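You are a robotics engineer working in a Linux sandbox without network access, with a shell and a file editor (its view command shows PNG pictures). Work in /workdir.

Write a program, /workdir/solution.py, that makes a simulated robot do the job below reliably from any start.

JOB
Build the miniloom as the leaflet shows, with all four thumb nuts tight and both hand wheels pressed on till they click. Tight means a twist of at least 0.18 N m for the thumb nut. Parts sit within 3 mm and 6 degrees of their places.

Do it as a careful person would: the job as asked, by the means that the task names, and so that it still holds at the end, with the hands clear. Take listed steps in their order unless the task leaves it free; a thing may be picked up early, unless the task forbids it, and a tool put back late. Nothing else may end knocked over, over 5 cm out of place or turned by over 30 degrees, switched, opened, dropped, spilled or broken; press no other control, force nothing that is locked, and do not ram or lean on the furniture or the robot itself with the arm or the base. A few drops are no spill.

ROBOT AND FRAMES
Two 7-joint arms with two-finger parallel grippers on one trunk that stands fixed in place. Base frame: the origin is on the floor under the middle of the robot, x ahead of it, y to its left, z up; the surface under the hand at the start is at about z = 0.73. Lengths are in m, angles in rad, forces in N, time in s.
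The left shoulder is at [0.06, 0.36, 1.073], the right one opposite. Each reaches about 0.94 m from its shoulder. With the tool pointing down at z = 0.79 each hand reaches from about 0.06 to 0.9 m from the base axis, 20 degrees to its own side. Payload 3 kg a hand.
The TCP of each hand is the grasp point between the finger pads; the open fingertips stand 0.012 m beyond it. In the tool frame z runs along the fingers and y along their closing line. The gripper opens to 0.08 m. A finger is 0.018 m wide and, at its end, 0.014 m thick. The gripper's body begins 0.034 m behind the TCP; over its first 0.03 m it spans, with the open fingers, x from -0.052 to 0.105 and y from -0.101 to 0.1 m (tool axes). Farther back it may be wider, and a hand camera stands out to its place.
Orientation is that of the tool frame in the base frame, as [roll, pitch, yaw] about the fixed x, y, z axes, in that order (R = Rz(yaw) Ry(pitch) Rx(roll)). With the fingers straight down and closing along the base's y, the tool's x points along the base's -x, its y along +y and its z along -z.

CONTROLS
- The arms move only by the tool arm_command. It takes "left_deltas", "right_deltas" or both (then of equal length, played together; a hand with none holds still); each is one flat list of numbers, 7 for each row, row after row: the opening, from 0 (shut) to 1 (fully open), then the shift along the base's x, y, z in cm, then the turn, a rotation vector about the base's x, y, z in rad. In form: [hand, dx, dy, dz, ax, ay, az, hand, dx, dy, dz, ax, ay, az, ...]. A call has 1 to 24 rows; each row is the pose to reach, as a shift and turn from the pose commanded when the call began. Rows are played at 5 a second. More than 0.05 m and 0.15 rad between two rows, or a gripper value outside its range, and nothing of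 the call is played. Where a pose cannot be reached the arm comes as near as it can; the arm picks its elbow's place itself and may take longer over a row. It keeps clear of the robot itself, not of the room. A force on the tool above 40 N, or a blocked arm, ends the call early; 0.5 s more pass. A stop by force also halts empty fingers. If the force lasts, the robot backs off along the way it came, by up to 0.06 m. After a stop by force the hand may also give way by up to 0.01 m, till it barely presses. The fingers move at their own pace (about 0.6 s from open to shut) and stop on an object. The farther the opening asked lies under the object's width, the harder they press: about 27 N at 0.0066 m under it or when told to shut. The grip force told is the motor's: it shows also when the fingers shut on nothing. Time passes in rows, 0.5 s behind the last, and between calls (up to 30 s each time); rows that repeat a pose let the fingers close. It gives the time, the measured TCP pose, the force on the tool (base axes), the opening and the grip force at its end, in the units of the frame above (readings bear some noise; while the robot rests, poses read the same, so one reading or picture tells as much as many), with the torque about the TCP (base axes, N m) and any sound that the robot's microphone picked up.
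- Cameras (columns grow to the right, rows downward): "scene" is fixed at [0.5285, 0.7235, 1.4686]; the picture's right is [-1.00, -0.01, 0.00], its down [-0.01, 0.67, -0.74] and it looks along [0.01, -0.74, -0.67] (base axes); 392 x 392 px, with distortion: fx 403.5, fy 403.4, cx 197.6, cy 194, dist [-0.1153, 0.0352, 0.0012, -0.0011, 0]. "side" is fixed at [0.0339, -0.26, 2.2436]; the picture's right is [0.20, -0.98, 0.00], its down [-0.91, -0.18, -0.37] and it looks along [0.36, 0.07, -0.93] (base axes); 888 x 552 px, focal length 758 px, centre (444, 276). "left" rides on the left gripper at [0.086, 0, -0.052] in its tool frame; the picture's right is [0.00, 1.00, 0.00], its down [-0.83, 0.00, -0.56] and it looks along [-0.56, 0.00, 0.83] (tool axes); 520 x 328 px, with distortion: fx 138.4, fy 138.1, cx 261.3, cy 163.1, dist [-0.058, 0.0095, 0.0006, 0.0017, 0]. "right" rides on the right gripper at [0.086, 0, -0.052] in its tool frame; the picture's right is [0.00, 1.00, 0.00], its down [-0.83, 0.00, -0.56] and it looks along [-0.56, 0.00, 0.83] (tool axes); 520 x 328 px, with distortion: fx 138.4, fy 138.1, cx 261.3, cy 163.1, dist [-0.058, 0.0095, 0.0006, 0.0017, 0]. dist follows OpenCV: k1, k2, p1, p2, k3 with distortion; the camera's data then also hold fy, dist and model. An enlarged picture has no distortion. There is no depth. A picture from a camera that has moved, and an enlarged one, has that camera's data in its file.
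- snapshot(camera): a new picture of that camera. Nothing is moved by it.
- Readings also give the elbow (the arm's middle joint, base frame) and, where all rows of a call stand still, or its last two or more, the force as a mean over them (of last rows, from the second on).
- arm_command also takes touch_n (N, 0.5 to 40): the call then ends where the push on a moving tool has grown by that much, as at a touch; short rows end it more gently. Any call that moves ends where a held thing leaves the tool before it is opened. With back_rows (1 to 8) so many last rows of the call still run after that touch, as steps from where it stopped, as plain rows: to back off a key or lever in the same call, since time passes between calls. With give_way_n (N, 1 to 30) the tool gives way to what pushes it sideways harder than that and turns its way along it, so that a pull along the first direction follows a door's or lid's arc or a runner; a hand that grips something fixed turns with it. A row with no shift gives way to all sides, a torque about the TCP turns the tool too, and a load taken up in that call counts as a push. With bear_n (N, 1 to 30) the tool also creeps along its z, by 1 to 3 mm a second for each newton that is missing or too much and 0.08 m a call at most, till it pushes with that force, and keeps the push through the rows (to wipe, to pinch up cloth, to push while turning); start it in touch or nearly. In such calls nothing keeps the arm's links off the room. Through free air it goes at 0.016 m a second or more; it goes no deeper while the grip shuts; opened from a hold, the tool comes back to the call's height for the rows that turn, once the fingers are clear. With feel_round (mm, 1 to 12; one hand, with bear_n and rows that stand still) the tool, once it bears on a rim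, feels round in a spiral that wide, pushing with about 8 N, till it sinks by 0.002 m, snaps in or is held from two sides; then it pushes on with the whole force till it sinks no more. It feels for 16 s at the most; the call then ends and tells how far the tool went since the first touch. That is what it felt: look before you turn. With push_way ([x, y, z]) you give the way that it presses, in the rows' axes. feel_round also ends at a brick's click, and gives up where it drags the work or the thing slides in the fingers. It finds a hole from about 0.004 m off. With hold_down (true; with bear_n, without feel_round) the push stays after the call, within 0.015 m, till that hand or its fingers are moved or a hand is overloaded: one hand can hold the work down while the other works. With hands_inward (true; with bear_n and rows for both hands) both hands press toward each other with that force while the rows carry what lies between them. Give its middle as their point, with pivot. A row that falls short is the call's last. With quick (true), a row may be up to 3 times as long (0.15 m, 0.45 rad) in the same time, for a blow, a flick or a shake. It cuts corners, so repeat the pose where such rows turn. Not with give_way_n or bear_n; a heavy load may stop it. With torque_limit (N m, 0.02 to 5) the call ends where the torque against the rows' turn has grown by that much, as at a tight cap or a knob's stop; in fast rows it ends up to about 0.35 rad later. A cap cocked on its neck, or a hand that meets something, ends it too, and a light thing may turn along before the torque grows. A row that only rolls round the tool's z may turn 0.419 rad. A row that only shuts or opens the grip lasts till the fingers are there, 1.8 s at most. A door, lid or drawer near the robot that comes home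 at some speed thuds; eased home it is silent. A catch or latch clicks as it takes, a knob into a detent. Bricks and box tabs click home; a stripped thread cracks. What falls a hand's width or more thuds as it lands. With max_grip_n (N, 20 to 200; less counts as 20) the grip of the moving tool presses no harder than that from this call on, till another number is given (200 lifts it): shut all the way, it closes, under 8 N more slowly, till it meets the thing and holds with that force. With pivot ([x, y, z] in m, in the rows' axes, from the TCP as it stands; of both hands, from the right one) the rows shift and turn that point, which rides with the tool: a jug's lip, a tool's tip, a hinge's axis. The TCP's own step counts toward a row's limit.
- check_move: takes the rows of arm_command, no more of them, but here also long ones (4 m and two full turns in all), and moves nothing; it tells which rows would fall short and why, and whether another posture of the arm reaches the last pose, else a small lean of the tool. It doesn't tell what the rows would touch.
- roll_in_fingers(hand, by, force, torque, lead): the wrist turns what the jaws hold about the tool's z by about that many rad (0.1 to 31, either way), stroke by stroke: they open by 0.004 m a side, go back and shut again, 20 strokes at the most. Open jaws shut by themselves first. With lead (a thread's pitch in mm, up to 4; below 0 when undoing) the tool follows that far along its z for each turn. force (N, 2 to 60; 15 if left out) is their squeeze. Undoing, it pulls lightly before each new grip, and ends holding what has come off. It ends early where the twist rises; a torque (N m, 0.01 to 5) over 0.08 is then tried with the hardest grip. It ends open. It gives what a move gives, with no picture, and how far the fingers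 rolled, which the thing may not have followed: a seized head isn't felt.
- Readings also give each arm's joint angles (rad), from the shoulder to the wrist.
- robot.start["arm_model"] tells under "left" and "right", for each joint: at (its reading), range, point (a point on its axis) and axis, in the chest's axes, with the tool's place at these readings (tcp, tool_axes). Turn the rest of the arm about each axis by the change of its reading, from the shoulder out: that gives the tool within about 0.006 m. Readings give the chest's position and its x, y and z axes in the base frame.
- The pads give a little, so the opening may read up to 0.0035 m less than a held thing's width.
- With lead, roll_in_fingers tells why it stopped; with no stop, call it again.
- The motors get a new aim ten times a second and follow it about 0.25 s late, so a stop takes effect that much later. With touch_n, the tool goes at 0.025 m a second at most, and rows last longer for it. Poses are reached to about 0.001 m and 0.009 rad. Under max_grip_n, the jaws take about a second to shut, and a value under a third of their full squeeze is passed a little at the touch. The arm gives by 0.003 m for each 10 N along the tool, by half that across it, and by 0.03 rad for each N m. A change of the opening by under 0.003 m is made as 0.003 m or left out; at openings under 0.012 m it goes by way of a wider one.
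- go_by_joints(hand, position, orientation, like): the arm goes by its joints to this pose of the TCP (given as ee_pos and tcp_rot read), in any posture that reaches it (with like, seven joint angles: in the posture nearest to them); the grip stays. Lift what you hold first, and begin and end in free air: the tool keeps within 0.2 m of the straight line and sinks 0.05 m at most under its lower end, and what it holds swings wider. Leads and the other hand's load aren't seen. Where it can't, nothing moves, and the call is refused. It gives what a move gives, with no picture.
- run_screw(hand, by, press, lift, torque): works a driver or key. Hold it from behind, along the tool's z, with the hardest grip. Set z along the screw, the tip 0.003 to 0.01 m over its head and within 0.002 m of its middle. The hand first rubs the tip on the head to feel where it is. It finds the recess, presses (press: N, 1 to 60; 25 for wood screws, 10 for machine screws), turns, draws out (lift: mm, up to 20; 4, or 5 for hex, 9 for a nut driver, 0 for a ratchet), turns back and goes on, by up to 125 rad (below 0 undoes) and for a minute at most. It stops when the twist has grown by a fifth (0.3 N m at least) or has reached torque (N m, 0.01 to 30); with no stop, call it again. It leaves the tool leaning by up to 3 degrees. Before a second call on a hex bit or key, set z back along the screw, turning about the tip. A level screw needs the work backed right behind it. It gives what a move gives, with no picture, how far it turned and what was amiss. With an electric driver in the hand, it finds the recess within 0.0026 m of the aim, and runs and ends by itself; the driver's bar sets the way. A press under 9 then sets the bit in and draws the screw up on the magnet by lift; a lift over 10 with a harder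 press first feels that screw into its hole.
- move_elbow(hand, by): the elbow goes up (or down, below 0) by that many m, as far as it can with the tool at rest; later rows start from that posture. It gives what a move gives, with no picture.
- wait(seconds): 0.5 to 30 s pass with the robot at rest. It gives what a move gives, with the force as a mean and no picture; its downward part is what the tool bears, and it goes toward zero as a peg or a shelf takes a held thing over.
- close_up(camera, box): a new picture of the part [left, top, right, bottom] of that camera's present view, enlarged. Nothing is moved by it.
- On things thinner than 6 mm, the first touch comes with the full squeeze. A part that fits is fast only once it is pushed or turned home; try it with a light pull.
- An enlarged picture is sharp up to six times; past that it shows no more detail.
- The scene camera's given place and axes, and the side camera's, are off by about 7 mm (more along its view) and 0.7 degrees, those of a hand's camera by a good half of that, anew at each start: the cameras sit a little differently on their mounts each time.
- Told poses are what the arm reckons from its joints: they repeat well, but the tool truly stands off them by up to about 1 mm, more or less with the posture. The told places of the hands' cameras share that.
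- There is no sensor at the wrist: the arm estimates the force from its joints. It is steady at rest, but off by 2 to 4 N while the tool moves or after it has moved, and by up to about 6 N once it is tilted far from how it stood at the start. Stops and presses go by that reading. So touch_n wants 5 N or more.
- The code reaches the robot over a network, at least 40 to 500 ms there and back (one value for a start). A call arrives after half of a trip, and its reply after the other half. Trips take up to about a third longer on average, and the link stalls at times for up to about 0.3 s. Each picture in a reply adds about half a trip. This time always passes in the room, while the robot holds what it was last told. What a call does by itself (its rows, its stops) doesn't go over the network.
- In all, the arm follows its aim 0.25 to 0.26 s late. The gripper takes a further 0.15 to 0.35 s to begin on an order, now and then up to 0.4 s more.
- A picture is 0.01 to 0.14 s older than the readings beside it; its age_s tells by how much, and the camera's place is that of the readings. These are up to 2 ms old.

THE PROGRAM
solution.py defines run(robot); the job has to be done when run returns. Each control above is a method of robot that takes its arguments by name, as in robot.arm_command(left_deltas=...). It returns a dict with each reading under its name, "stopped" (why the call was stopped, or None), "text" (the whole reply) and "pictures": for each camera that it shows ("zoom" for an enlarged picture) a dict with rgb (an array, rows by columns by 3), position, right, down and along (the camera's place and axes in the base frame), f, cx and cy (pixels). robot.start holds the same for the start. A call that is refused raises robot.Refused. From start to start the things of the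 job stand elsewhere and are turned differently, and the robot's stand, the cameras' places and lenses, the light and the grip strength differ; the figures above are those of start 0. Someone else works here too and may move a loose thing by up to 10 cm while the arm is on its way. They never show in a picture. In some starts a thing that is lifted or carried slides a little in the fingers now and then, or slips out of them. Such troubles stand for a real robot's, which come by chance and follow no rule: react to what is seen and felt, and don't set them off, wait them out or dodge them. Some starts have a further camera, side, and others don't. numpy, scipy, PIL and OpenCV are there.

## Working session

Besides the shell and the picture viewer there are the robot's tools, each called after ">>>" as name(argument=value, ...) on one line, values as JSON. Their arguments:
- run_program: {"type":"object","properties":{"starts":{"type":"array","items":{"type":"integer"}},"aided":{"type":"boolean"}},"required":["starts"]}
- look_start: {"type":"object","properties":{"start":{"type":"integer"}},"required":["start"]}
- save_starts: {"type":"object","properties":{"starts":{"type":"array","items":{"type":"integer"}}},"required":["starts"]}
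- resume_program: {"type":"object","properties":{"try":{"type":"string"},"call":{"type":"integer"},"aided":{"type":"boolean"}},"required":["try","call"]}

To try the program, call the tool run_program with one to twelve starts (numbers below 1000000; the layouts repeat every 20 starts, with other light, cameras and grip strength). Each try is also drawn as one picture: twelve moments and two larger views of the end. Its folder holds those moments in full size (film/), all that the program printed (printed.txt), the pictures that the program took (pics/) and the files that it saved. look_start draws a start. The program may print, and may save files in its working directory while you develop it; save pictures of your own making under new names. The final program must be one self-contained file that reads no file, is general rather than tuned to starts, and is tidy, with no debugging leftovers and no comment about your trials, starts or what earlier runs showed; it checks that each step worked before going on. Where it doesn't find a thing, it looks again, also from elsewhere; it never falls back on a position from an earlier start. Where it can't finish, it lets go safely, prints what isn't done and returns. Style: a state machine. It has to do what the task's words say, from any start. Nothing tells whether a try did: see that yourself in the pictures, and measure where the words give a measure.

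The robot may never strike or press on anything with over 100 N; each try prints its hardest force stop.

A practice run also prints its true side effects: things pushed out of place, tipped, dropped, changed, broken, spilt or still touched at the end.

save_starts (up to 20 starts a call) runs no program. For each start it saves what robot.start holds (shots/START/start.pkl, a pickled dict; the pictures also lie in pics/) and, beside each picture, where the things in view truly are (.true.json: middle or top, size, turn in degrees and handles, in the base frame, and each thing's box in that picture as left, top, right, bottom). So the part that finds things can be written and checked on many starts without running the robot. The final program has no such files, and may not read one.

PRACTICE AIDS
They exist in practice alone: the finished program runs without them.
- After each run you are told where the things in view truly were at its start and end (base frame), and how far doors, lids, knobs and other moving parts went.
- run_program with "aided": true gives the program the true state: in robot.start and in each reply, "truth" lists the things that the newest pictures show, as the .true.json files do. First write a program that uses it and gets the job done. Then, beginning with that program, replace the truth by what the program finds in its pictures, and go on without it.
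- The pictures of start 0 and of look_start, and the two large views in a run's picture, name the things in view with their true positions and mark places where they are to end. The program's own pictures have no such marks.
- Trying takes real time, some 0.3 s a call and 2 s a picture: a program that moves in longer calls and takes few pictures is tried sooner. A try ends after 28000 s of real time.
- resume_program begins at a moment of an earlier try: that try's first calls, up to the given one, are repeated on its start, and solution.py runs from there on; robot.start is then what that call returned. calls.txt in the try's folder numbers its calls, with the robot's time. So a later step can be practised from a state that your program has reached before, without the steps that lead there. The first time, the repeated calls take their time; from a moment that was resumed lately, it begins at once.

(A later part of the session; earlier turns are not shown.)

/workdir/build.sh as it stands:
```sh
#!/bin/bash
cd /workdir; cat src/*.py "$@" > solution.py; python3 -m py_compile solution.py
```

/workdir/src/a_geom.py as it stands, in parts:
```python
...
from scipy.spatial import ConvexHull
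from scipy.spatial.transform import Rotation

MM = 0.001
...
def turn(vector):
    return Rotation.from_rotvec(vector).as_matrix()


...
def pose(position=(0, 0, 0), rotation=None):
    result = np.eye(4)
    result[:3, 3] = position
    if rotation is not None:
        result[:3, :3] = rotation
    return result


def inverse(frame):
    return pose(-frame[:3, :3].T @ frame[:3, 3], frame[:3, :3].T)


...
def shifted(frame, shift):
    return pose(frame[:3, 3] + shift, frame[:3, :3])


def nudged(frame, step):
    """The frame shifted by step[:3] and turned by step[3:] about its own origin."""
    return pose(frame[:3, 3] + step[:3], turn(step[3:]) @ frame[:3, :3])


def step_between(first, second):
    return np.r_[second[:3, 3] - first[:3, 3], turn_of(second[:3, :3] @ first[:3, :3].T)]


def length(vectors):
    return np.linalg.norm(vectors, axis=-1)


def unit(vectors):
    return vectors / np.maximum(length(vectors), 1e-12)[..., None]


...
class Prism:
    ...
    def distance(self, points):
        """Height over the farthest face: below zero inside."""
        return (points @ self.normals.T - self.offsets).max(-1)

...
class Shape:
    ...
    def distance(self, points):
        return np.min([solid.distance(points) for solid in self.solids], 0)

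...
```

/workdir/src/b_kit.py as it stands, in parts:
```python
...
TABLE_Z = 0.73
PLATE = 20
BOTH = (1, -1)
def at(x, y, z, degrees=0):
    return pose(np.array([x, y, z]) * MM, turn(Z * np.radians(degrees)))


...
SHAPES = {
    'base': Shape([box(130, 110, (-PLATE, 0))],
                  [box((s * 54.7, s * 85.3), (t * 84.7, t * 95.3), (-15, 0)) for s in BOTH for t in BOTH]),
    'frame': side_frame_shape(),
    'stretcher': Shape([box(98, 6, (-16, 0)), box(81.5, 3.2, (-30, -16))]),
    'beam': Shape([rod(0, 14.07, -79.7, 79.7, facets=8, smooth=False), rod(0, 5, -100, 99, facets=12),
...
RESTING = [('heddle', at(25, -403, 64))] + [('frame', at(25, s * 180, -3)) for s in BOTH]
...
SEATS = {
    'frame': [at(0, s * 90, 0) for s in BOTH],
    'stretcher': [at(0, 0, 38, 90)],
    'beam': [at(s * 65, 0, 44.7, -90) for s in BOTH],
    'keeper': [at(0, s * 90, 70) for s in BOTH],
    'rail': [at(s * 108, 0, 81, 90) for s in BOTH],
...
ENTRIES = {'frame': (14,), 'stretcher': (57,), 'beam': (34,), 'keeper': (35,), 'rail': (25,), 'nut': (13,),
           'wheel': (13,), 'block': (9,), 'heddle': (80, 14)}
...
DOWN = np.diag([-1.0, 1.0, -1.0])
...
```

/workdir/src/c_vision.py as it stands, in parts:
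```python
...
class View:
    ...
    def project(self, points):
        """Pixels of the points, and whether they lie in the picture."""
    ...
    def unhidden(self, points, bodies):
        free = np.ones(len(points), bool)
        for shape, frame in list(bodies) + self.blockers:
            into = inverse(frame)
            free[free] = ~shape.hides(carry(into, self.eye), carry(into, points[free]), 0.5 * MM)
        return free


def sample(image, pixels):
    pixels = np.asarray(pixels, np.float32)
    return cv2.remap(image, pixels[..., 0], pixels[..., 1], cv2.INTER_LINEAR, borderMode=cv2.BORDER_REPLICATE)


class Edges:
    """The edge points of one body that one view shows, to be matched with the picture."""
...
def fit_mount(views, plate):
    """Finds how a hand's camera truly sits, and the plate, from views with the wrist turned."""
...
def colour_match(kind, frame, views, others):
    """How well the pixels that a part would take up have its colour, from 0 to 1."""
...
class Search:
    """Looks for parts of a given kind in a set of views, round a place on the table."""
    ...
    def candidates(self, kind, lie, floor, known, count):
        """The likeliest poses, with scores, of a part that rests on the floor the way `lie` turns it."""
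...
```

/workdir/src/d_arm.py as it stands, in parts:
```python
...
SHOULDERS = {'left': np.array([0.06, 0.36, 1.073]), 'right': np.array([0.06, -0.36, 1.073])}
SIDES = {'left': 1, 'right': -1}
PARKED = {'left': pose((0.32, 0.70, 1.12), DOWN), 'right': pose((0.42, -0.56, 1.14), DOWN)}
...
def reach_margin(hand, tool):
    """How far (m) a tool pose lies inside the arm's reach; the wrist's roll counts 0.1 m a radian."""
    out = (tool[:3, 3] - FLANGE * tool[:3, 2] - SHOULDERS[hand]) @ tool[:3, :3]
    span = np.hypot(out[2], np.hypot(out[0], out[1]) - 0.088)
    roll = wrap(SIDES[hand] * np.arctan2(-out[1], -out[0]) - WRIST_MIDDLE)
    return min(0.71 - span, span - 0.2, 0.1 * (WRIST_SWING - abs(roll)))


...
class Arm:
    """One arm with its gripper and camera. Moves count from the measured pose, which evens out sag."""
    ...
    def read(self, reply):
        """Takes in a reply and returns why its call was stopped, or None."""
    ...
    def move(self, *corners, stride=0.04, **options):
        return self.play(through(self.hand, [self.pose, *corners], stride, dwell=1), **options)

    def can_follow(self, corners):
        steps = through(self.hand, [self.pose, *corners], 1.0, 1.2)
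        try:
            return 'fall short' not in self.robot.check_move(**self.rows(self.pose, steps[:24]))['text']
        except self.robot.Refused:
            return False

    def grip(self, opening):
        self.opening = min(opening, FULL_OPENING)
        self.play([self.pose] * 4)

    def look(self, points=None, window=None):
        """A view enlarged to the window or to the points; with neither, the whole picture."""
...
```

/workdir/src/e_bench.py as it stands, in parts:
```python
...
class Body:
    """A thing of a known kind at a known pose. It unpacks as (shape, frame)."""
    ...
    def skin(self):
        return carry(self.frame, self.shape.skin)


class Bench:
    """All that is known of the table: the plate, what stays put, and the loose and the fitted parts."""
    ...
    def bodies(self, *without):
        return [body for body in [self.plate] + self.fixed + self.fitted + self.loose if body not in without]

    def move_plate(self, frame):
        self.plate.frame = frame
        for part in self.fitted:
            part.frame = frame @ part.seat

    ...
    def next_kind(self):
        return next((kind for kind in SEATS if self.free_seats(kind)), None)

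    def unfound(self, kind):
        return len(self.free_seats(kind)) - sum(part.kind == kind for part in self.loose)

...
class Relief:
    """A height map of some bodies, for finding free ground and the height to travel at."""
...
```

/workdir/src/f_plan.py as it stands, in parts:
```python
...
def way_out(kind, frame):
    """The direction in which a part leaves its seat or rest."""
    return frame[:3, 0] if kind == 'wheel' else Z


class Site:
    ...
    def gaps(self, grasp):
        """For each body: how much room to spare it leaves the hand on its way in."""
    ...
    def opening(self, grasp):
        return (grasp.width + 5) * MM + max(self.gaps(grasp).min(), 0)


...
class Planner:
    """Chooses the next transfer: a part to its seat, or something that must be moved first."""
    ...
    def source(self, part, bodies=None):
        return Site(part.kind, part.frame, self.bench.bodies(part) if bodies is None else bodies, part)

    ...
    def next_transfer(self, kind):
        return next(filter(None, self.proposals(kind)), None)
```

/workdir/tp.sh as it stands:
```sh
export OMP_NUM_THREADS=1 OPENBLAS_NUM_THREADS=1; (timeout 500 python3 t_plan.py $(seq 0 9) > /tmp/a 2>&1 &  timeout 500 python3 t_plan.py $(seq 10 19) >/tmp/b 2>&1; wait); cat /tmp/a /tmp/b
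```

```bash
cd /workdir && cat > src/g_find.py <<'E'


# ---------------------------------------------------------------- finding things

ALONE = np.eye(4)


def redness(view, points):
    """The red tint at the points (the table has none), and whether the view takes them in."""
    pixels, inside = view.project(points)
    return sample(view.tint[..., 0], pixels.reshape(len(points), -1, 2)).reshape(inside.shape), inside


def find_leaflet(views, origin):
    """The leaflet behind the plate, by the outline of its foot against the table."""
    def band(inset):
        foot = [(inset, y, 0) for y in np.linspace(-190, 190, 12)]
        return np.array(foot + [(0.42 * z, s * (210 - inset), z) for s in BOTH for z in range(15, 90, 15)]) * MM

    places = np.mgrid[0.16:0.27:0.005, -0.2:0.2:0.007, 0:1].reshape(3, -1).T + origin[:3, 3] - PLATE * MM * Z
    rated = []
    for yaw in range(-9, 10):
        score = 0
        for view, sign in itertools.product(views, BOTH):
            red, inside = redness(view, places[:, None] + carry(at(0, 0, 0, yaw), band(6 * sign)))
            score = score + sign * (np.sign(red - 0.13) * inside).sum(1)
        rated.append((score.max(), pose(places[score.argmax()]) @ at(0, 0, 0, yaw)))
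    return Body('leaflet', max(rated, key=lambda pair: pair[0])[1])


def tip_first(frame, views, others):
    """A beam's pose, turned about if its long tip shows at the other end."""
    evidence = []
    for side in BOTH:
        points, reds = carry(frame, np.outer([103, 105, 107], X * side * MM)), []
        for view in views:
            red, inside = redness(view, points)
            beyond = view.eye + (points - view.eye) * ((view.eye[2] - TABLE_Z) / (view.eye[2] - points[:, 2:]))
            if (inside & view.unhidden(beyond, others)).all():
                reds.append(red.mean())
        evidence.append(np.median(reds) if reds else 0.1)
    return frame if evidence[0] >= evidence[1] else frame @ at(0, 0, 0, 180)


def locate(kind, frame, views, others, spread):
    """Fits a resting part near `frame`, within `spread` mm; returns how sure that is (0 to 1), and its pose."""
    radius = length(SHAPES[kind].corners).max()
    freedom = (spread, spread, 0.5, 0.01, 0.01, np.degrees(1.5 * spread * MM / radius))
    found = fit([(SHAPES[kind], ALONE)], frame, views, others, freedom, np.geomspace(0.8 * spread, 1.5, 5))
    colour = colour_match(kind, found.frame, views, others)
    return min(found.quality, found.weakest + 0.12, colour + 0.2), found.frame


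def overlaps(body, others):
    points = body.skin[::3]
    return any(length(other.centre - body.centre) < 0.45
               and other.shape.distance(carry(inverse(other.frame), points)).min() < -3.5 * MM for other in others)


def find_parts(bench, views, low, high):
    """Adds to the bench the missing parts that the views show within the bounds."""
    search = Search(views, np.maximum(low, bench.low - 0.02), np.minimum(high, bench.high + 0.06))
    for bar, kind in itertools.product((0.62, 0.48), sorted(SEATS, key=lambda kind: -len(SHAPES[kind].skin))):
        if bench.unfound(kind) <= 0:
            continue
        known, rated = bench.bodies(), []
        for _, frame in search.candidates(kind, np.eye(3), TABLE_Z, known, bench.unfound(kind) + 5):
            nearest = sorted(views, key=lambda view: length(view.eye - frame[:3, 3]) - view.project(frame[:3, 3])[1])[:4]
            for yaw in (0, 45, 90, 135) if kind == 'block' else (0,):
                start = frame @ at(0, 0, 0, yaw)
                sure, found = locate(kind, start, nearest, known, 8)
                if kind == 'beam':
                    sure, found = locate(kind, tip_first(found, nearest, known), nearest, known, 4)
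                rated.append((sure, Body(kind, found)))
        for sure, part in sorted(rated, key=lambda pair: -pair[0]):
            if sure > bar and bench.unfound(kind) > 0 and not overlaps(part, bench.bodies()):
                bench.loose.append(part)


def fit_loom(bench, views, hiding, spread):
    """Fits the plate together with the parts that sit firmly on it."""
    firm = [part for part in bench.fitted if part.kind in ('frame', 'keeper', 'block')]
    members = [(bench.plate.shape, ALONE)] + [(part.shape, part.seat) for part in firm]
    others = [body for body in bench.bodies(bench.plate, *firm) if length(body.centre - bench.plate.centre) < 0.22]
    return fit(members, bench.plate.frame, views, others + hiding, (spread, spread, 1, 0.2, 0.2, spread / 3),
               np.geomspace(spread, 1, 6), expected=levelled(bench.plate.frame))


def levelled(plate):
    return pose((*plate[:2, 3], TABLE_Z + PLATE * MM), turn(Z * np.arctan2(plate[1, 0], plate[0, 0])))


def fit_held(part, held, tool, views, others):
    """Fits a part in the fingers; `held` is its pose in the tool's frame as last known.
    If that no longer matches, the ways it can slide between the pads are tried."""
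    def attempt(slide_x, slide_z, pitch, freedom, reaches):
        start = tool @ pose(np.array([slide_x, 0, slide_z]) * MM, turn(Y * np.radians(pitch)))
        return fit([(part.shape, held)], start, views, others, freedom, reaches, tool[:3, :3])

    def merit(found):
        return found.quality + found.weakest

    best = attempt(0, 0, 0, (1.5, 0.7, 1, 0.3, 1, 0.4), (2.5, 2, 1.5, 1, 1))
    if merit(best) < 1.3:
        tries = [attempt(*slide, (4, 0.7, 3, 0.3, 4, 0.4), (4, 3, 2, 1.5, 1))
                 for slide in itertools.product((0, -6, 6), (0, 5), (0, -5, 5, -11, 11))]
        slid = max(tries, key=merit)
        best = slid if merit(slid) > merit(best) + 0.1 else best
    best.frame = inverse(tool) @ best.frame @ held
    return best
E
cat > src/h_build.py <<'E'


# ---------------------------------------------------------------- the job, as a state machine

AHEAD = (120, 0, 400, 176)
WIDE = (50, 0, 470, 270)
TOUCH = 8


class Mishap(Exception):
    """A step did not work; the machine recovers and plans anew."""


class Builder:
    """Each state is a method that returns the next state, or None at the end."""

    def __init__(self, robot):
        self.robot = robot
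        self.arms = {hand: Arm(robot, hand) for hand in SIDES}
        self.arm = self.bench = self.planner = self.job = None
        self.held = None
        self.last_seen = None
        self.entries, self.attempts, self.mishaps, self.transfers = [], 0, 0, 0

    def run(self):
        state = self.find_plate
        while state:
            state = self.step(state)

    def step(self, state):
        try:
            return state()
        except (Mishap, self.robot.Refused) as mishap:
            print(f'{state.__name__}: {mishap}')
            self.mishaps += 1
            return None

    # -- helpers

    def route(self, arm, start, goal, held=None):
        part = None if held is None else self.job.part
        load = [] if held is None else [carry(held, part.shape.skin)]
        return Relief(self.bench.bodies(part)).route(arm.hand, start, goal, load)

    def travel(self, arm, goal, held=None):
        corners = self.route(arm, arm.pose, goal, held) if self.bench else [goal]
        if corners is None:
            raise Mishap('no way leads there')
        self.go(arm, *corners, stride=0.045 if held is None else 0.03)

    @staticmethod
    def go(arm, *corners, **options):
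        stopped = arm.move(*corners, **options)
        if stopped:
            raise Mishap(stopped)

    def park(self, arm):
        if length(arm.pose[:3, 3] - PARKED[arm.hand][:3, 3]) > 0.03:
            self.travel(arm, PARKED[arm.hand])

    def take_arm(self, hand):
        self.park(self.arms['left' if hand == 'right' else 'right'])
        self.arm = self.arms[hand]
        return self.arm

    def view_from(self, hand, eye, rotation=DOWN):
        arm = self.take_arm(hand)
        self.travel(arm, pose(eye, rotation) @ at(-86, 0, 52))
        return arm.look(window=AHEAD)

    def goal(self, short=0.0):
        """The tool pose that holds the part so many mm short of its place."""
        target = self.job.target
        frame = target.frame if target.seat is None else self.bench.plate.frame @ target.seat
        return shifted(frame, way_out(self.job.kind, frame) * short * MM) @ inverse(self.held)

    def shortfall(self):
        """How many mm the held part is still short of its place."""
        goal = self.goal()[:3, 3]
        return (self.arm.pose[:3, 3] - goal) @ unit(self.goal(1)[:3, 3] - goal) / MM

    def measure(self, spread):
        """Finds the held part and the loom in the same pictures."""
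        arm, part = self.arm, self.job.part
        self.check_grip()
        own = carry(self.held, part.shape.skin)
        near = carry(arm.pose, own[own[:, 0] > own[:, 0].max() - 0.06])
        views = [arm.look(window=WIDE)]
        if spread < 4:
            views.append(arm.look(np.vstack([near + 0.015 * way for way in (X, -X, Y, -Y, -2 * Z)])))
        found = fit_held(part, self.held, arm.pose, views, self.bench.fitted)
        self.held = found.frame
        part.frame = arm.pose @ self.held
        loom = fit_loom(self.bench, views, [part], spread)
        self.bench.move_plate(loom.frame)

    def check_grip(self):
        if abs(self.arm.width / MM - self.job.grasp.width + 1) > 3.5:
            raise Mishap(f'the {self.job.kind} is not in the fingers')

    # -- getting to know the table

    def find_plate(self):
        arm = self.take_arm('right')
        for place in ((0.52, -0.06, 1.14), (0.45, -0.2, 1.2), (0.45, 0.1, 1.2)):
            self.travel(arm, pose(place, DOWN))
            found = Search([arm.look()], (0.25, -0.45), (0.9, 0.4)).candidates('base', np.eye(3), TABLE_Z, [], 1)
            if found and found[0][0] > 0.33:
                plate = found[0][1]
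                self.bench = Bench(plate if plate[0, 0] > 0 else plate @ at(0, 0, 0, 180))
                return self.calibrate
        return self.finish

    def calibrate(self):
        plate, plates = self.bench.plate.frame, []
        for hand in ('right', 'left'):
            views = []
            for yaw, tilt in ((-1.4, 0), (0, 0.25), (0, -0.3), (0.9, 0)):
                swing = turn(Z * yaw * SIDES[hand]) @ turn(Y * tilt)
                eye = plate[:3, 3] + swing @ (-0.06, 0, 0.25)
                while reach_margin(hand, pose(eye, swing @ DOWN) @ at(-86, 0, 52)) < 0.01 and eye[0] > 0.4:
                    eye += 0.01 * unit(SHOULDERS[hand] - eye)
                views.append(self.view_from(hand, eye, swing @ DOWN))
            self.arm.mount, plate = fit_mount(views, plate)
            plates.append(plate)
        self.bench = Bench(nudged(plates[0], step_between(*plates) / 2))
        self.planner = Planner(self.bench)
        return self.survey

    def sweep(self, shift):
        views = []
        for row, y in enumerate((0.42, 0.2, -0.03, -0.27, -0.5)):
            for x, skew in ((-0.13, -0.04), (0.07, 0.04))[::BOTH[row % 2]]:
                eye = self.bench.origin[:3, 3] + (x, y + skew, 0.34) + shift
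                views.append(self.view_from('left' if y > 0 else 'right', eye))
        return views

    def survey(self):
        bench = self.bench
        views = self.sweep(np.zeros(3))
        bench.fixed.append(find_leaflet(views, bench.origin))
        for kind, place in RESTING:
            sure, frame = locate(kind, bench.origin @ place, views, bench.bodies(), 4)
            if sure > 0.3:
                bench.loose.append(Body(kind, frame))
        find_parts(bench, views, -np.inf, np.inf)
        return self.plan

    def search(self):
        raise Mishap('search')

    # -- one transfer

    def plan(self):
        kind = self.bench.next_kind()
        if kind is None:
            return self.finish
        if any(self.bench.unfound(other) for other in SEATS):
            return self.search
        self.job = self.planner.next_transfer(kind)
        return self.approach if self.job else self.finish

    def approach(self):
        job = self.job
        arm = self.take_arm(job.hand)
        pick, place = (site.frame @ job.grasp.tool for site in (job.source, job.target))
        above = shifted(pick, 0.07 * Z)
        there = self.route(arm, arm.pose, above)
        if not there or not arm.can_follow(there + [pick]):
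            self.planner.bar(job.hand, pick)
            return self.plan
        onward = self.route(arm, pick, place, inverse(job.grasp.tool))
        if not onward or not arm.can_follow(there + onward):
            self.planner.bar(job.hand, place)
            return self.plan
        arm.opening = job.source.opening(job.grasp)
        self.go(arm, *there, stride=0.045)
        return self.inspect

    def inspect(self):
        job, part, bench = self.job, self.job.part, self.bench
        views = [self.arm.look(window=WIDE)]
        if job.kind not in LONG_GRIPS:
            views.append(self.arm.look(part.corners))
        sure, frame = locate(part.kind, part.frame, views, bench.bodies(part), 5)
        if sure < 0.35:
            bench.loose.remove(part)
            self.last_seen = part.centre
            return self.search
        part.frame = frame if part.kind != 'nut' else pose(frame[:3, 3], part.frame[:3, :3])
        if self.planner.source(part).gaps(job.grasp).min() < -1 * MM:
            return self.plan
        return self.grasp

    def grasp(self):
        job, arm = self.job, self.arm
        tool = job.part.frame @ job.grasp.tool
        arm.move(shifted(tool, 0.06 * Z), shifted(tool, 0.025 * Z), stride=0.005, touch_n=TOUCH) \
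            or arm.move(shifted(tool, 0.021 * Z), tool, stride=0.005, touch_n=TOUCH)
        if arm.pose[2, 3] - tool[2, 3] > 3 * MM:
            self.planner.bar(job.hand, tool)
            raise Mishap(f'the hand touched something over the {job.kind}')
        self.held = shifted(inverse(job.grasp.tool), carry(inverse(arm.pose), tool[:3, 3]) * (1, 0, 1))
        arm.grip(0)
        self.check_grip()
        return self.slide if job.kind == 'heddle' and job.target.seat is None else self.lift

    def slide(self):
        arm = self.arm
        shift = self.job.target.frame[:3, 3] - self.job.source.frame[:3, 3]
        along = self.job.part.frame[:3, 0]
        end = shifted(arm.pose, along * (along @ shift))
        self.go(arm, shifted(arm.pose, 3 * MM * Z), shifted(end, 3 * MM * Z), end, stride=0.008)
        return self.release

    def lift(self):
        job, arm = self.job, self.arm
        self.go(arm, shifted(arm.pose, 0.02 * way_out(job.kind, job.part.frame)), stride=0.005)
        self.check_grip()
        return self.carry

    def carry(self):
        job = self.job
        if job.target.seat is None:
            self.travel(self.arm, self.goal(40), self.held)
            return self.set_down
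        self.entries, self.attempts = list(ENTRIES[job.kind]), 0
        self.travel(self.arm, self.goal(self.entries[0] + 22), self.held)
        self.measure(6)
        return self.align

    def set_down(self):
        self.arm.move(self.goal(-1), stride=0.005, touch_n=TOUCH)
        self.check_grip()
        return self.release

    def align(self):
        self.go(self.arm, self.goal(self.entries[0] + 5), stride=0.005)
        self.measure(2.5)
        return self.insert

    def insert(self):
        arm, entry = self.arm, self.entries[0]
        if self.job.kind in ('nut', 'wheel'):
            return None
        depth = self.entries[1] + 5 if self.entries[1:] else -2
        arm.move(self.goal(entry + 2), self.goal(depth), stride=0.003, touch_n=TOUCH)
        self.check_grip()
        if self.shortfall() < max(depth, 0) + 2:
            self.entries.pop(0)
            return self.align if self.entries else self.release
        self.attempts += 1
        if self.attempts > 2:
            raise Mishap(f'the {self.job.kind} does not go in')
        self.go(arm, shifted(arm.pose, Z * (entry + 10 - self.shortfall()) * MM), stride=0.005)
        self.measure(5)
        return self.align

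    def release(self):
        job, arm, bench = self.job, self.arm, self.bench
        job.part.frame, self.held = job.target.frame, None
        if job.target.seat is not None:
            job.part.seat = job.target.seat
            bench.loose.remove(job.part)
            bench.fitted.append(job.part)
            bench.move_plate(levelled(bench.plate.frame))
        arm.grip(job.target.opening(job.grasp))
        self.go(arm, shifted(arm.pose, 0.07 * Z), stride=0.012)
        return self.check

    def check(self):
        part = self.job.part
        sure, frame = locate(part.kind, part.frame, [self.arm.look(window=WIDE)], self.bench.bodies(part), 4)
        return self.plan

    def finish(self):
        for arm in self.arms.values():
            self.park(arm)
        return None


def run(robot):
    Builder(robot).run()
E
cat > x_dev.py <<'E'


# ======== dev hooks
import pickle,time,zlib,base64
DEV={'calls':0,'n':0,'t':time.time(),'reply':{}}
def r1(x,n=1): return np.round(np.asarray(x,float),n).tolist()
class Spy:
    def __init__(s,r): s._r=r; s.start=r.start; s.Refused=r.Refused
    def __getattr__(s,n):
        def f(**k):
            DEV['calls']+=1; r=getattr(s._r,n)(**k)
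            if 'time_s' in r: DEV['reply']=r
            if r.get('stopped'): log('   stop:',r['stopped'][:110])
            if n=='check_move' and 'fall short' in r['text']: log('   check:',r['text'][:260])
            for l in r['text'].split('\n'):
                if any(w in l for w in ('sound','click','thud','crack','hear')): log('   heard:',l[:200])
            return r
        return f
LOG=open('log.txt','w')
def log(*a): print(*a,file=LOG,flush=True)
def draw(name,views,bodies,others=()):
    ims=[]
    for v in views:
        s=min(780/v.rgb.shape[1],492/v.rgb.shape[0]); im=cv2.resize(v.rgb[...,::-1].astype(np.uint8),None,fx=s,fy=s,interpolation=cv2.INTER_CUBIC)
        for i,(sh,T) in enumerate(bodies):
            e=Edges(v,sh,T,[b for k,b in enumerate(bodies) if k!=i]+list(others))
            for p,o in zip(v.project(carry(T,sh.points[e.index]))[0],e.outline): cv2.circle(im,tuple(int(x) for x in ((p+.5)*s-.5)*16),14,((255,0,255) if i==0 else (255,0,0)) if o else (255,255,0),-1,cv2.LINE_AA,4)
        c=np.zeros((492,780,3),np.uint8); c[:im.shape[0],:im.shape[1]]=im[:492,:780]; ims.append(c)
    cv2.imwrite(f"o{DEV['calls']:03d}_{name}.jpg",np.hstack(ims))
_locate,_fit_held,_fit_loom,_step=locate,fit_held,fit_loom,Builder.step
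def locate(kind,frame,views,others,spread):
    s,F=_locate(kind,frame,views,others,spread)
    if len(views)<3:
        log('   locate',kind,r1(s,2),r1(step_between(frame,F)*1e3))
        if kind==DEV['B'].job.kind or s<.35: draw(kind,views,[(SHAPES[kind],F)],others)
    else: DEV.setdefault('sure',{})[F.tobytes()]=s
    return s,F
def fit_held(part,held,tool,views,others):
    F=_fit_held(part,held,tool,views,others); log('   held',r1([F.quality,F.weakest],2),F.count,r1(step_between(held,F.frame)*1e3)); return F
def fit_loom(bench,views,hiding,spread):
    F=_fit_loom(bench,views,hiding,spread); log('   loom',r1([F.quality,F.weakest],2),F.count,r1(step_between(bench.origin,F.frame)*1e3))
    draw('loom',views[:2],[tuple(h) for h in hiding]+[(bench.plate.shape,F.frame)]+[(p.shape,F.frame@p.seat) for p in bench.fitted]); return F
class Pk(pickle.Pickler):
    def persistent_id(s,o):
        if isinstance(o,Spy): return ('robot',)
        if isinstance(o,type) and globals().get(o.__name__) is o and o.__name__!='Rotation': return ('class',o.__name__)
        if isinstance(o,Shape): return ('shape',next(k for k,v in SHAPES.items() if v is o))
        if isinstance(o,np.ndarray) and o.size>20000: return ('zeros',o.shape)
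def unpk(f,robot):
    class U(pickle.Unpickler):
        def persistent_load(s,p): return robot if p[0]=='robot' else globals()[p[1]] if p[0]=='class' else SHAPES[p[1]] if p[0]=='shape' else np.zeros(p[1],np.float32)
    return U(f).load()
def dstep(B,state):
    n=state.__name__; DEV['B']=B; j=B.job; x=''
    if j:
        for st in (j.source,j.target): st.__dict__.pop('crowd',None)
    with open(f"s{DEV['calls']:03d}.pkl",'wb') as f: Pk(f).dump((B,n))
    if n=='approach':
        g=j.grasp.tool; x=f"== {j.hand} {j.kind} mid {inverse(g)[0,3]*1e3:.0f} pitch {np.degrees(np.arcsin(g[2,0])):.0f} cost {j.cost:.1f} from {r1((j.part.centre-B.bench.origin[:3,3])*1e3,0)} to {r1((j.target.frame[:3,3]-B.bench.origin[:3,3])*1e3,0)} {'ASIDE' if j.target.seat is None else ''}"
    elif B.held is not None and n not in('lift','carry','recover'): x=f"short {B.shortfall():.1f} err {r1(step_between(B.goal(B.shortfall()),B.arm.pose)*1e3)} F {r1(B.arm.force)} w {B.arm.width*1e3:.1f}"
    log(f"{DEV['calls']} t{DEV['reply'].get('time_s',0):.0f} r{time.time()-DEV['t']:.0f} {n}",x)
    if STOP(B,n): return None
    out=_step(B,state)
    if n in('survey','search'): log('   found',*[f"{p.kind}{r1((p.centre-B.bench.origin[:3,3])[:2]*1e3,0)}{DEV.get('sure',{}).get(p.frame.tobytes(),0):.2f}".replace('.0,',',').replace('.0]',']') for p in B.bench.loose+B.bench.fixed[-1:]],'MISSING',[k for k in SEATS if B.bench.unfound(k)])
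    return out
Builder.step=dstep
def STOP(B,n): return False
RESUME=None
def EXP(B,n): return getattr(B,n)
def run(robot):
    robot=Spy(robot)
    if RESUME is None: return Builder(robot).run()
    import io
    B,n=unpk(io.BytesIO(zlib.decompress(base64.b64decode(RESUME[1]))),robot); DEV['calls']=RESUME[0]; DEV['B']=B
    state=EXP(B,n)
    while state: state=B.step(state)
E
cat > res.sh <<'E'
#!/bin/bash
# res.sh RUNDIR CALL [extra files]: build a solution that resumes from a saved state
cd /workdir; python3 -c "
import zlib,base64,sys
print('RESUME=(%d,%r)'%(int('$2'),base64.b64encode(zlib.compress(open('runs/$1/s%03d.pkl'%int('$2'),'rb').read())).decode()))" > /tmp/res.py; shift; shift; ./build.sh x_dev.py /tmp/res.py "$@"
E
chmod +x res.sh; ./build.sh x_dev.py
```

```text
(no output)
```

>>> run_program(starts=[9])

```text
start 9: the program ran to its end; ended at 218 s after 118 calls; force stops 0; side effects: sl stretcher is still touched; picture: runs/009_start9/film.png
truly, at the start (base frame, m): side frame middle [0.58, 0.095, 0.79], turned -90.0 degrees; keeper strip middle [0.591, 0.15, 0.735], turned -82.0 degrees; cross rail middle [0.544, 0.211, 0.736], turned -4.0 degrees; loom beam middle [0.636, 0.265, 0.743], turned -92.0 degrees; heddle block middle [0.389, 0.04, 0.76], turned -160.0 degrees; side frame middle [0.58, -0.265, 0.79], turned -90.0 degrees; keeper strip middle [0.641, -0.329, 0.735], turned -90.0 degrees; cross rail middle [0.604, -0.372, 0.736], turned 0.0 degrees; loom beam middle [0.475, -0.412, 0.743], turned -90.0 degrees; heddle block middle [0.433, -0.34, 0.76], turned -63.0 degrees; stretcher middle [0.58, 0.318, 0.747], turned 0.0 degrees; small heddle middle [0.58, -0.488, 0.773], turned 0.0 degrees; thumb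 nut middle [0.402, 0.151, 0.736], turned -167.0 degrees; thumb nut middle [0.36, 0.201, 0.736], turned -36.0 degrees; hand wheel middle [0.4, 0.29, 0.761], turned 90.0 degrees; thumb nut middle [0.454, -0.569, 0.736], turned 46.0 degrees
truly, at the end (base frame, m): side frame middle [0.555, 0.005, 0.794], turned 90.0 degrees; keeper strip middle [0.591, 0.15, 0.735], turned -82.0 degrees; cross rail middle [0.544, 0.211, 0.736], turned -4.0 degrees; loom beam middle [0.636, 0.265, 0.743], turned -92.0 degrees; heddle block middle [0.389, 0.04, 0.76], turned -160.0 degrees; side frame middle [0.555, -0.175, 0.794], turned -90.0 degrees; keeper strip middle [0.641, -0.329, 0.735], turned -90.0 degrees; cross rail middle [0.604, -0.372, 0.736], turned 0.0 degrees; loom beam middle [0.475, -0.412, 0.743], turned -90.0 degrees; heddle block middle [0.433, -0.34, 0.76], turned -63.0 degrees; stretcher middle [0.554, -0.086, 0.775], turned -90.0 degrees; small heddle middle [0.58, -0.488, 0.773], turned 0.0 degrees; thumb nut middle [0.402, 0.151, 0.736], turned -167.0 degrees; thumb nut middle [0.36, 0.201, 0.736], turned -36.0 degrees; hand wheel middle [0.4, 0.29, 0.761], turned 90.0 degrees; thumb nut middle [0.454, -0.569, 0.736], turned 46.0 degrees
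insert: the stretcher does not go in
```

```bash
cd /workdir/runs/009_start9 && ls | tr '\n' ' ' | cut -c1-900; cat log.txt
```

```text
calls.txt film film.png log.txt o047_frame.jpg o053_loom.jpg o056_loom.jpg o060_frame.jpg o068_frame.jpg o075_loom.jpg o078_loom.jpg o081_loom.jpg o084_loom.jpg o088_frame.jpg o093_stretcher.jpg o099_loom.jpg o102_loom.jpg o106_loom.jpg o109_loom.jpg o113_loom.jpg o116_loom.jpg pics printed.txt s000.pkl s003.pkl s021.pkl s042.pkl s046.pkl s047.pkl s050.pkl s051.pkl s053.pkl s056.pkl s057.pkl s059.pkl s060.pkl s063.pkl s067.pkl s068.pkl s071.pkl s072.pkl s075.pkl s078.pkl s081.pkl s084.pkl s085.pkl s087.pkl s088.pkl s092.pkl s093.pkl s096.pkl s097.pkl s099.pkl s102.pkl s106.pkl s109.pkl s113.pkl s116.pkl solution.py 
0 t0 r0 find_plate 
3 t6 r5 calibrate 
21 t43 r31 survey 
   found heddle[25, -402]0.78 frame[24, 180]0.82 frame[25, -179]0.84 wheel[-154, 378]0.67 wheel[-155, -391]0.66 beam[-75, -326]0.81 beam[87, 349]0.64 stretcher[26, 403]0.74 keeper[85, -243]0.91 keeper[36, 235]0.88 rail[48, -285]0.80 rail[-11, 296]0.69 block[-167, 125]0.75 block[-123, -254]0.70 nut[-187, -94]0.75 nut[-101, -483]0.73 nut[-152, 236]0.65 nut[-194, 285]0.64 leaflet[195, 31]0.00 MISSING []
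42 t79 r65 plan 
42 t79 r66 approach == right frame mid 20 pitch 0 cost 0.6 from [25.0, -179.0, -2.0] to [-0.0, -90.0, 0.0] 
46 t96 r75 inspect 
   locate frame 0.89 [0.6, 0.2, 0.1, -0.0, -0.0, 1.6]
47 t96 r76 grasp 
50 t103 r82 lift 
51 t105 r84 carry 
   held [0.97, 0.92] 159 [-0.0, 0.0, 0.3, -0.3, -4.6, 0.1]
   loom [1.0, 0.99] 213 [-0.2, 0.9, 0.0, 0.3, -0.6, 2.0]
53 t108 r88 align short 35.4 err [0.3, -0.6, 0.0, -1.1, 0.2, -2.2] F [0.6, -0.8, 0.6] w 16.1
   held [0.98, 0.93] 316 [0.0, -0.1, -0.1, -0.3, -1.4, -0.5]
   loom [1.0, 0.99] 396 [-0.2, 1.0, 0.2, 0.5, -0.9, 2.1]
56 t109 r91 insert short 18.8 err [-0.0, -0.1, 0.0, -1.7, 1.9, -1.8] F [1.6, -2.1, 1.4] w 16.1
57 t112 r95 release short 1.5 err [0.5, -0.0, 0.0, -1.5, 2.8, 3.2] F [-1.3, -1.6, 7.3] w 16.1
59 t117 r99 check 
   locate frame 0.89 [-0.3, 0.0, 0.2, -0.0, 0.0, 3.1]
60 t117 r99 plan 
60 t117 r99 approach == left frame mid 20 pitch 0 cost 0.6 from [24.0, 180.0, -2.0] to [-0.0, 91.0, -0.0] 
   check: left hand would fall short: row 4, 5, 6 (row 4: joint 2, 7 at its end (1 is at the shoulder); short by 0.028 m and 0.663 rad; another posture of the arm reaches the last pose)
63 t125 r105 plan 
63 t125 r106 approach == left frame mid 20 pitch 0 cost 0.7 from [24.0, 180.0, -2.0] to [-0.0, 91.0, -0.0] 
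67 t133 r110 inspect 
   locate frame 0.81 [0.8, -0.6, -0.2, 0.0, 0.0, -3.0]
68 t133 r111 grasp 
71 t140 r116 lift 
72 t142 r118 carry 
   held [0.97, 0.93] 122 [-0.5, 0.3, 0.6, -0.1, -6.7, 2.1]
   loom [0.73, 0.57] 179 [-0.9, -1.1, 1.2, -1.3, 1.0, -0.6]
75 t149 r128 align short 34.9 err [-0.2, 2.0, 0.0, 4.7, 12.8, 1.5] F [-0.5, -0.6, -1.7] w 16.1
   held [0.97, 0.94] 325 [0.1, -0.2, -0.1, 0.1, 3.9, 0.8]
   loom [0.67, 0.46] 310 [-1.1, -1.2, 1.4, -1.6, 1.0, -1.2]
78 t151 r132 insert short 18.8 err [0.1, 0.8, 0.0, 3.1, -7.2, -6.6] F [0.0, 0.8, -2.3] w 16.1
   stop: stopped in row 7 (left hand): the force on the tool changed by as much as was asked; the commanded pose now li
   held [0.97, 0.95] 125 [-0.4, -0.0, 0.3, 0.1, -9.1, -0.1]
   loom [0.68, 0.5] 150 [-1.8, -1.2, 1.1, -1.2, 1.1, 4.1]
81 t155 r138 align short 23.3 err [1.4, -0.7, 0.0, -0.3, 10.8, -4.8] F [-0.4, 0.0, -2.9] w 16.1
   held [0.98, 0.96] 325 [0.0, 0.2, -0.5, 0.1, -4.0, 0.8]
   loom [0.68, 0.48] 316 [-1.4, -1.4, 1.5, -1.7, 1.0, 2.0]
84 t156 r141 insert short 19.4 err [-0.8, 0.2, 0.0, 2.6, 1.0, 5.5] F [0.8, 0.4, -3.0] w 16.1
85 t160 r146 release short 0.6 err [0.9, 0.6, 0.0, -1.6, -1.1, -3.6] F [2.6, 2.4, 3.1] w 16.1
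87 t164 r151 check 
   locate frame 0.77 [0.6, 0.6, 0.3, -0.0, 0.0, -4.7]
88 t164 r151 plan 
88 t164 r151 approach == left stretcher mid -51 pitch 12 cost 1.9 from [26.0, 403.0, 11.0] to [-1.0, -1.0, 38.0] 
92 t172 r156 inspect 
   locate stretcher 0.64 [1.0, -0.7, 0.1, 0.0, -0.0, 1.7]
93 t172 r157 grasp 
96 t179 r162 lift 
97 t181 r164 carry 
   held [1.0, 0.88] 57 [0.5, 0.0, -0.2, -0.1, 2.5, 0.8]
   loom [0.83, 0.78] 601 [-0.7, -1.3, -0.2, 0.6, -0.2, -2.3]
99 t186 r170 align short 79.6 err [-1.6, 0.9, 0.0, -4.5, 0.6, 5.8] F [-0.1, -0.2, -1.1] w 12.0
   held [0.99, 0.93] 108 [0.2, -0.2, -0.4, -0.2, 3.7, 1.0]
   loom [0.81, 0.73] 958 [-0.7, -1.4, 0.0, 0.2, -0.3, -1.5]
102 t188 r174 insert short 62.4 err [-0.1, 0.2, 0.0, 9.5, -3.1, -2.9] F [0.9, -0.3, -0.1] w 12.0
   stop: stopped in row 3 (left hand): the force on the tool changed by as much as was asked; the commanded pose now li
   held [1.0, 0.88] 56 [0.2, 0.1, -0.1, -0.2, 2.2, 1.4]
   loom [0.85, 0.82] 574 [-0.4, -1.1, 0.0, 0.7, 0.1, -3.2]
106 t198 r193 align short 67.3 err [0.2, -0.5, 0.0, 2.2, 3.6, 0.9] F [0.1, 0.3, -0.4] w 12.0
   held [0.99, 0.93] 108 [0.1, 0.0, -0.2, -0.1, 2.8, 0.7]
   loom [0.77, 0.66] 959 [-0.5, -1.4, -0.0, 0.6, 0.7, -3.0]
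109 t200 r196 insert short 62.3 err [0.0, -0.1, 0.0, 5.0, 3.0, -0.0] F [0.8, -0.8, -0.5] w 12.0
   stop: stopped in row 3 (left hand): the force on the tool changed by as much as was asked; the commanded pose now li
   held [1.0, 0.88] 54 [0.2, -0.3, -0.0, -0.1, 0.9, -0.2]
   loom [0.85, 0.81] 570 [-0.7, -1.1, -0.0, 0.6, -0.0, -2.6]
113 t210 r211 align short 67.6 err [-0.1, 0.1, 0.0, 2.0, -3.4, 0.3] F [-0.7, 0.3, -0.4] w 12.0
   held [0.98, 0.92] 105 [-0.3, -0.2, -0.1, 0.0, 0.9, -0.7]
   loom [0.82, 0.76] 959 [-0.7, -1.6, -0.1, 0.4, 0.3, -3.2]
116 t211 r214 insert short 61.6 err [0.5, -0.1, 0.0, 3.1, -3.9, -0.4] F [0.1, -0.4, -1.4] w 12.0
   stop: stopped in row 2 (left hand): the force on the tool changed by as much as was asked; the commanded pose now li
```

View /workdir/runs/009_start9/o078_loom.jpg

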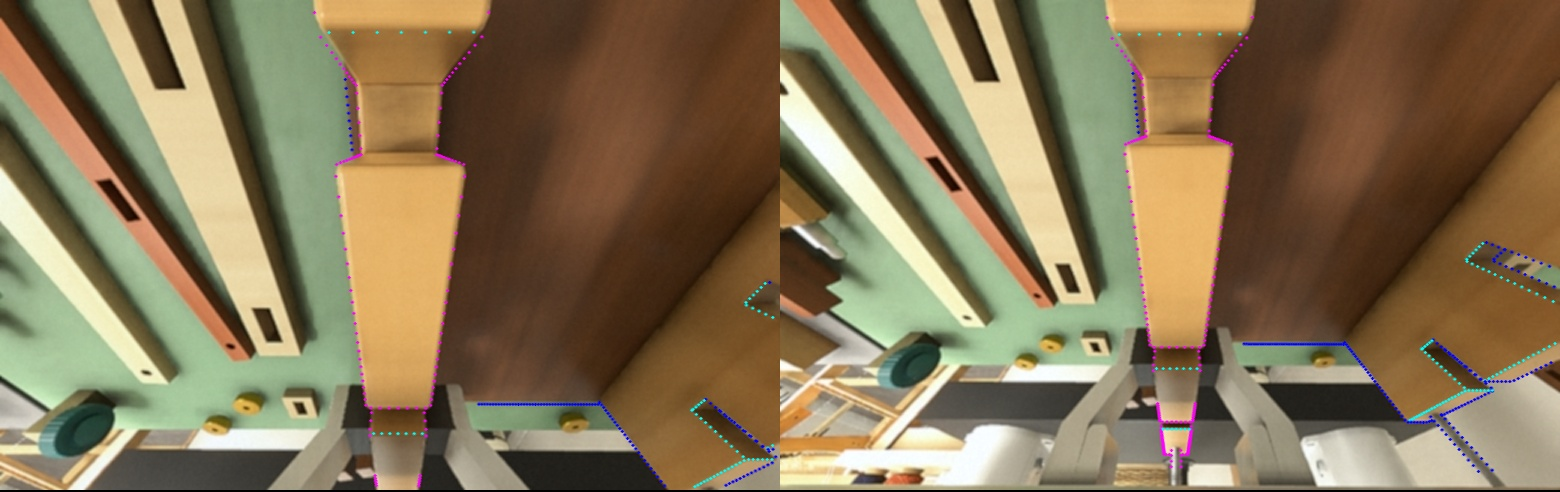

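View /workdir/runs/009_start9/o116_loom.jpg

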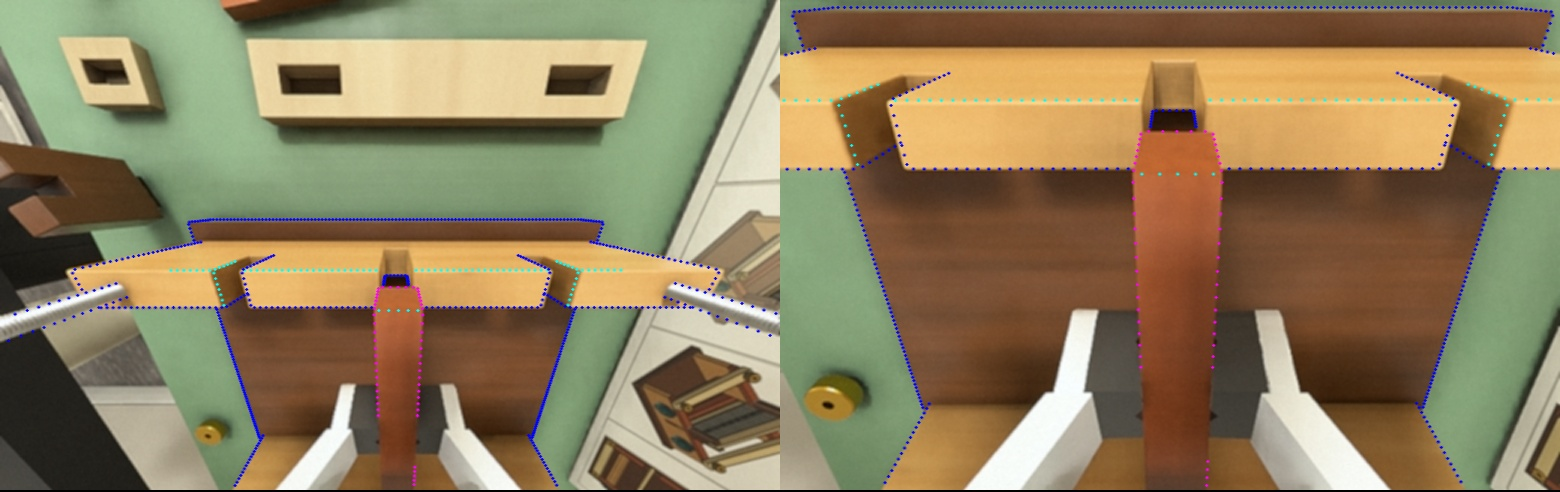

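```bash
cd /workdir && cat > /tmp/e.py <<'E'
def st(B,tag=''):
    r=DEV['reply']; print(tag,f"short {B.shortfall():.1f} err {r1(step_between(B.goal(B.shortfall()),B.arm.pose)*1e3)} F {r1(B.arm.force)} T {r[B.arm.hand+'_wrist_torque']} w {B.arm.width*1e3:.1f}")
def EXP(B,n):
    a=B.arm
    for dy in (-2,2,-1.3,1.3,-.7,.7,0):
        g=lambda s: shifted(B.goal(s),Y*dy*MM)
        a.move(g(64)); a.move(g(61),stride=.002); t0=DEV['reply']['left_wrist_torque']; f0=r1(a.force)
        a.move(g(54),stride=.002); st(B,f'{dy} {f0} {t0}')
        a.move(shifted(a.pose,Z*.01))
    B.measure(2.5)
E
./res.sh 009_start9 116 /tmp/e.py; cat runs/009_start9/pics/11[56]_zoom.json runs/009_start9/pics/000_left.json | tr -d ' \n' | cut -c1-1200
```

```text
{"position":[0.4605,0.1676,1.0616],"right":[0.0018,1.0,0.0002],"down":[0.8266,-0.0016,0.5627],"along":[0.5627,-0.0007,-0.8266],"f":138.4,"cx":261.3,"cy":163.1,"fy":138.1,"dist":[-0.058,0.0095,0.0006,0.0017,0],"model":"radial","age_s":0.051}cat: 'runs/009_start9/pics/11[56]_zoom.json': No such file or directory
```

>>> resume_program(try="009_start9", call=116)

```text
start 9: the program ran to its end; ended at 246 s after 30 calls; force stops 0; side effects: sl stretcher is still touched; picture: runs/010_start9/film.png
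truly, at the start (base frame, m): side frame middle [0.58, 0.095, 0.79], turned -90.0 degrees; keeper strip middle [0.591, 0.15, 0.735], turned -82.0 degrees; cross rail middle [0.544, 0.211, 0.736], turned -4.0 degrees; loom beam middle [0.636, 0.265, 0.743], turned -92.0 degrees; heddle block middle [0.389, 0.04, 0.76], turned -160.0 degrees; side frame middle [0.58, -0.265, 0.79], turned -90.0 degrees; keeper strip middle [0.641, -0.329, 0.735], turned -90.0 degrees; cross rail middle [0.604, -0.372, 0.736], turned 0.0 degrees; loom beam middle [0.475, -0.412, 0.743], turned -90.0 degrees; heddle block middle [0.433, -0.34, 0.76], turned -63.0 degrees; stretcher middle [0.58, 0.318, 0.747], turned 0.0 degrees; small heddle middle [0.58, -0.488, 0.773], turned 0.0 degrees; thumb nut middle [0.402, 0.151, 0.736], turned -167.0 degrees; thumb nut middle [0.36, 0.201, 0.736], turned -36.0 degrees; hand wheel middle [0.4, 0.29, 0.761], turned 90.0 degrees; thumb nut middle [0.454, -0.569, 0.736], turned 46.0 degrees
truly, at the end (base frame, m): side frame middle [0.555, 0.005, 0.794], turned 90.0 degrees; keeper strip middle [0.591, 0.15, 0.735], turned -82.0 degrees; cross rail middle [0.544, 0.211, 0.736], turned -4.0 degrees; loom beam middle [0.636, 0.265, 0.743], turned -92.0 degrees; heddle block middle [0.389, 0.04, 0.76], turned -160.0 degrees; side frame middle [0.555, -0.175, 0.794], turned -90.0 degrees; keeper strip middle [0.641, -0.329, 0.735], turned -90.0 degrees; cross rail middle [0.604, -0.372, 0.736], turned 0.0 degrees; loom beam middle [0.475, -0.412, 0.743], turned -90.0 degrees; heddle block middle [0.433, -0.34, 0.76], turned -63.0 degrees; stretcher middle [0.554, -0.087, 0.836], turned -90.0 degrees; small heddle middle [0.58, -0.488, 0.773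], turned 0.0 degrees; thumb nut middle [0.402, 0.151, 0.736], turned -167.0 degrees; thumb nut middle [0.36, 0.201, 0.736], turned -36.0 degrees; hand wheel middle [0.4, 0.29, 0.761], turned 90.0 degrees; thumb nut middle [0.454, -0.569, 0.736], turned 46.0 degrees
-2 [0.8, 0.6, -0.7] [0.05, 0.03, -0.01] short 54.4 err [0.2, -2.1, 0.0, 2.1, 8.1, -0.1] F [0.2, 0.4, 0.2] T [0.02, -0.07, 0.06] w 12.0
2 [-0.8, -0.1, -1.4] [0.18, -0.1, 0.01] short 53.7 err [-0.2, 2.3, 0.0, -1.9, -0.9, 0.1] F [0.8, -0.2, -0.8] T [0.16, 0.21, 0.14] w 12.0
-1.3 [1.0, -0.5, -1.0] [0.2, 0.1, 0.11] short 53.9 err [0.3, -1.3, 0.0, 4.1, 8.1, -0.0] F [2.2, 0.0, -1.1] T [0.1, 0.22, 0.02] w 12.0
1.3 [0.2, -0.7, -1.4] [0.18, -0.06, -0.03] short 53.8 err [-0.1, 0.6, 0.0, 0.1, 0.0, 0.3] F [-1.0, -0.7, -1.1] T [0.11, -0.03, 0.04] w 12.0
-0.7 [0.4, 0.6, -1.1] [0.02, 0.07, 0.08] short 53.8 err [0.3, -0.7, 0.0, 0.1, 0.0, 0.3] F [0.4, -0.5, -0.5] T [0.12, 0.06, 0.0] w 12.0
0.7 [0.6, 0.0, -0.5] [0.13, 0.07, 0.05] short 54.3 err [-0.3, 0.3, 0.0, 0.1, 0.0, 0.3] F [-0.2, -0.7, -1.3] T [0.19, -0.01, 0.02] w 12.0
0 [0.5, 0.2, -1.2] [0.05, 0.02, -0.02] short 54.0 err [-0.2, -0.6, 0.0, 0.1, 0.0, 0.3] F [-0.4, -1.1, -0.7] T [0.29, -0.03, 0.09] w 12.0
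```

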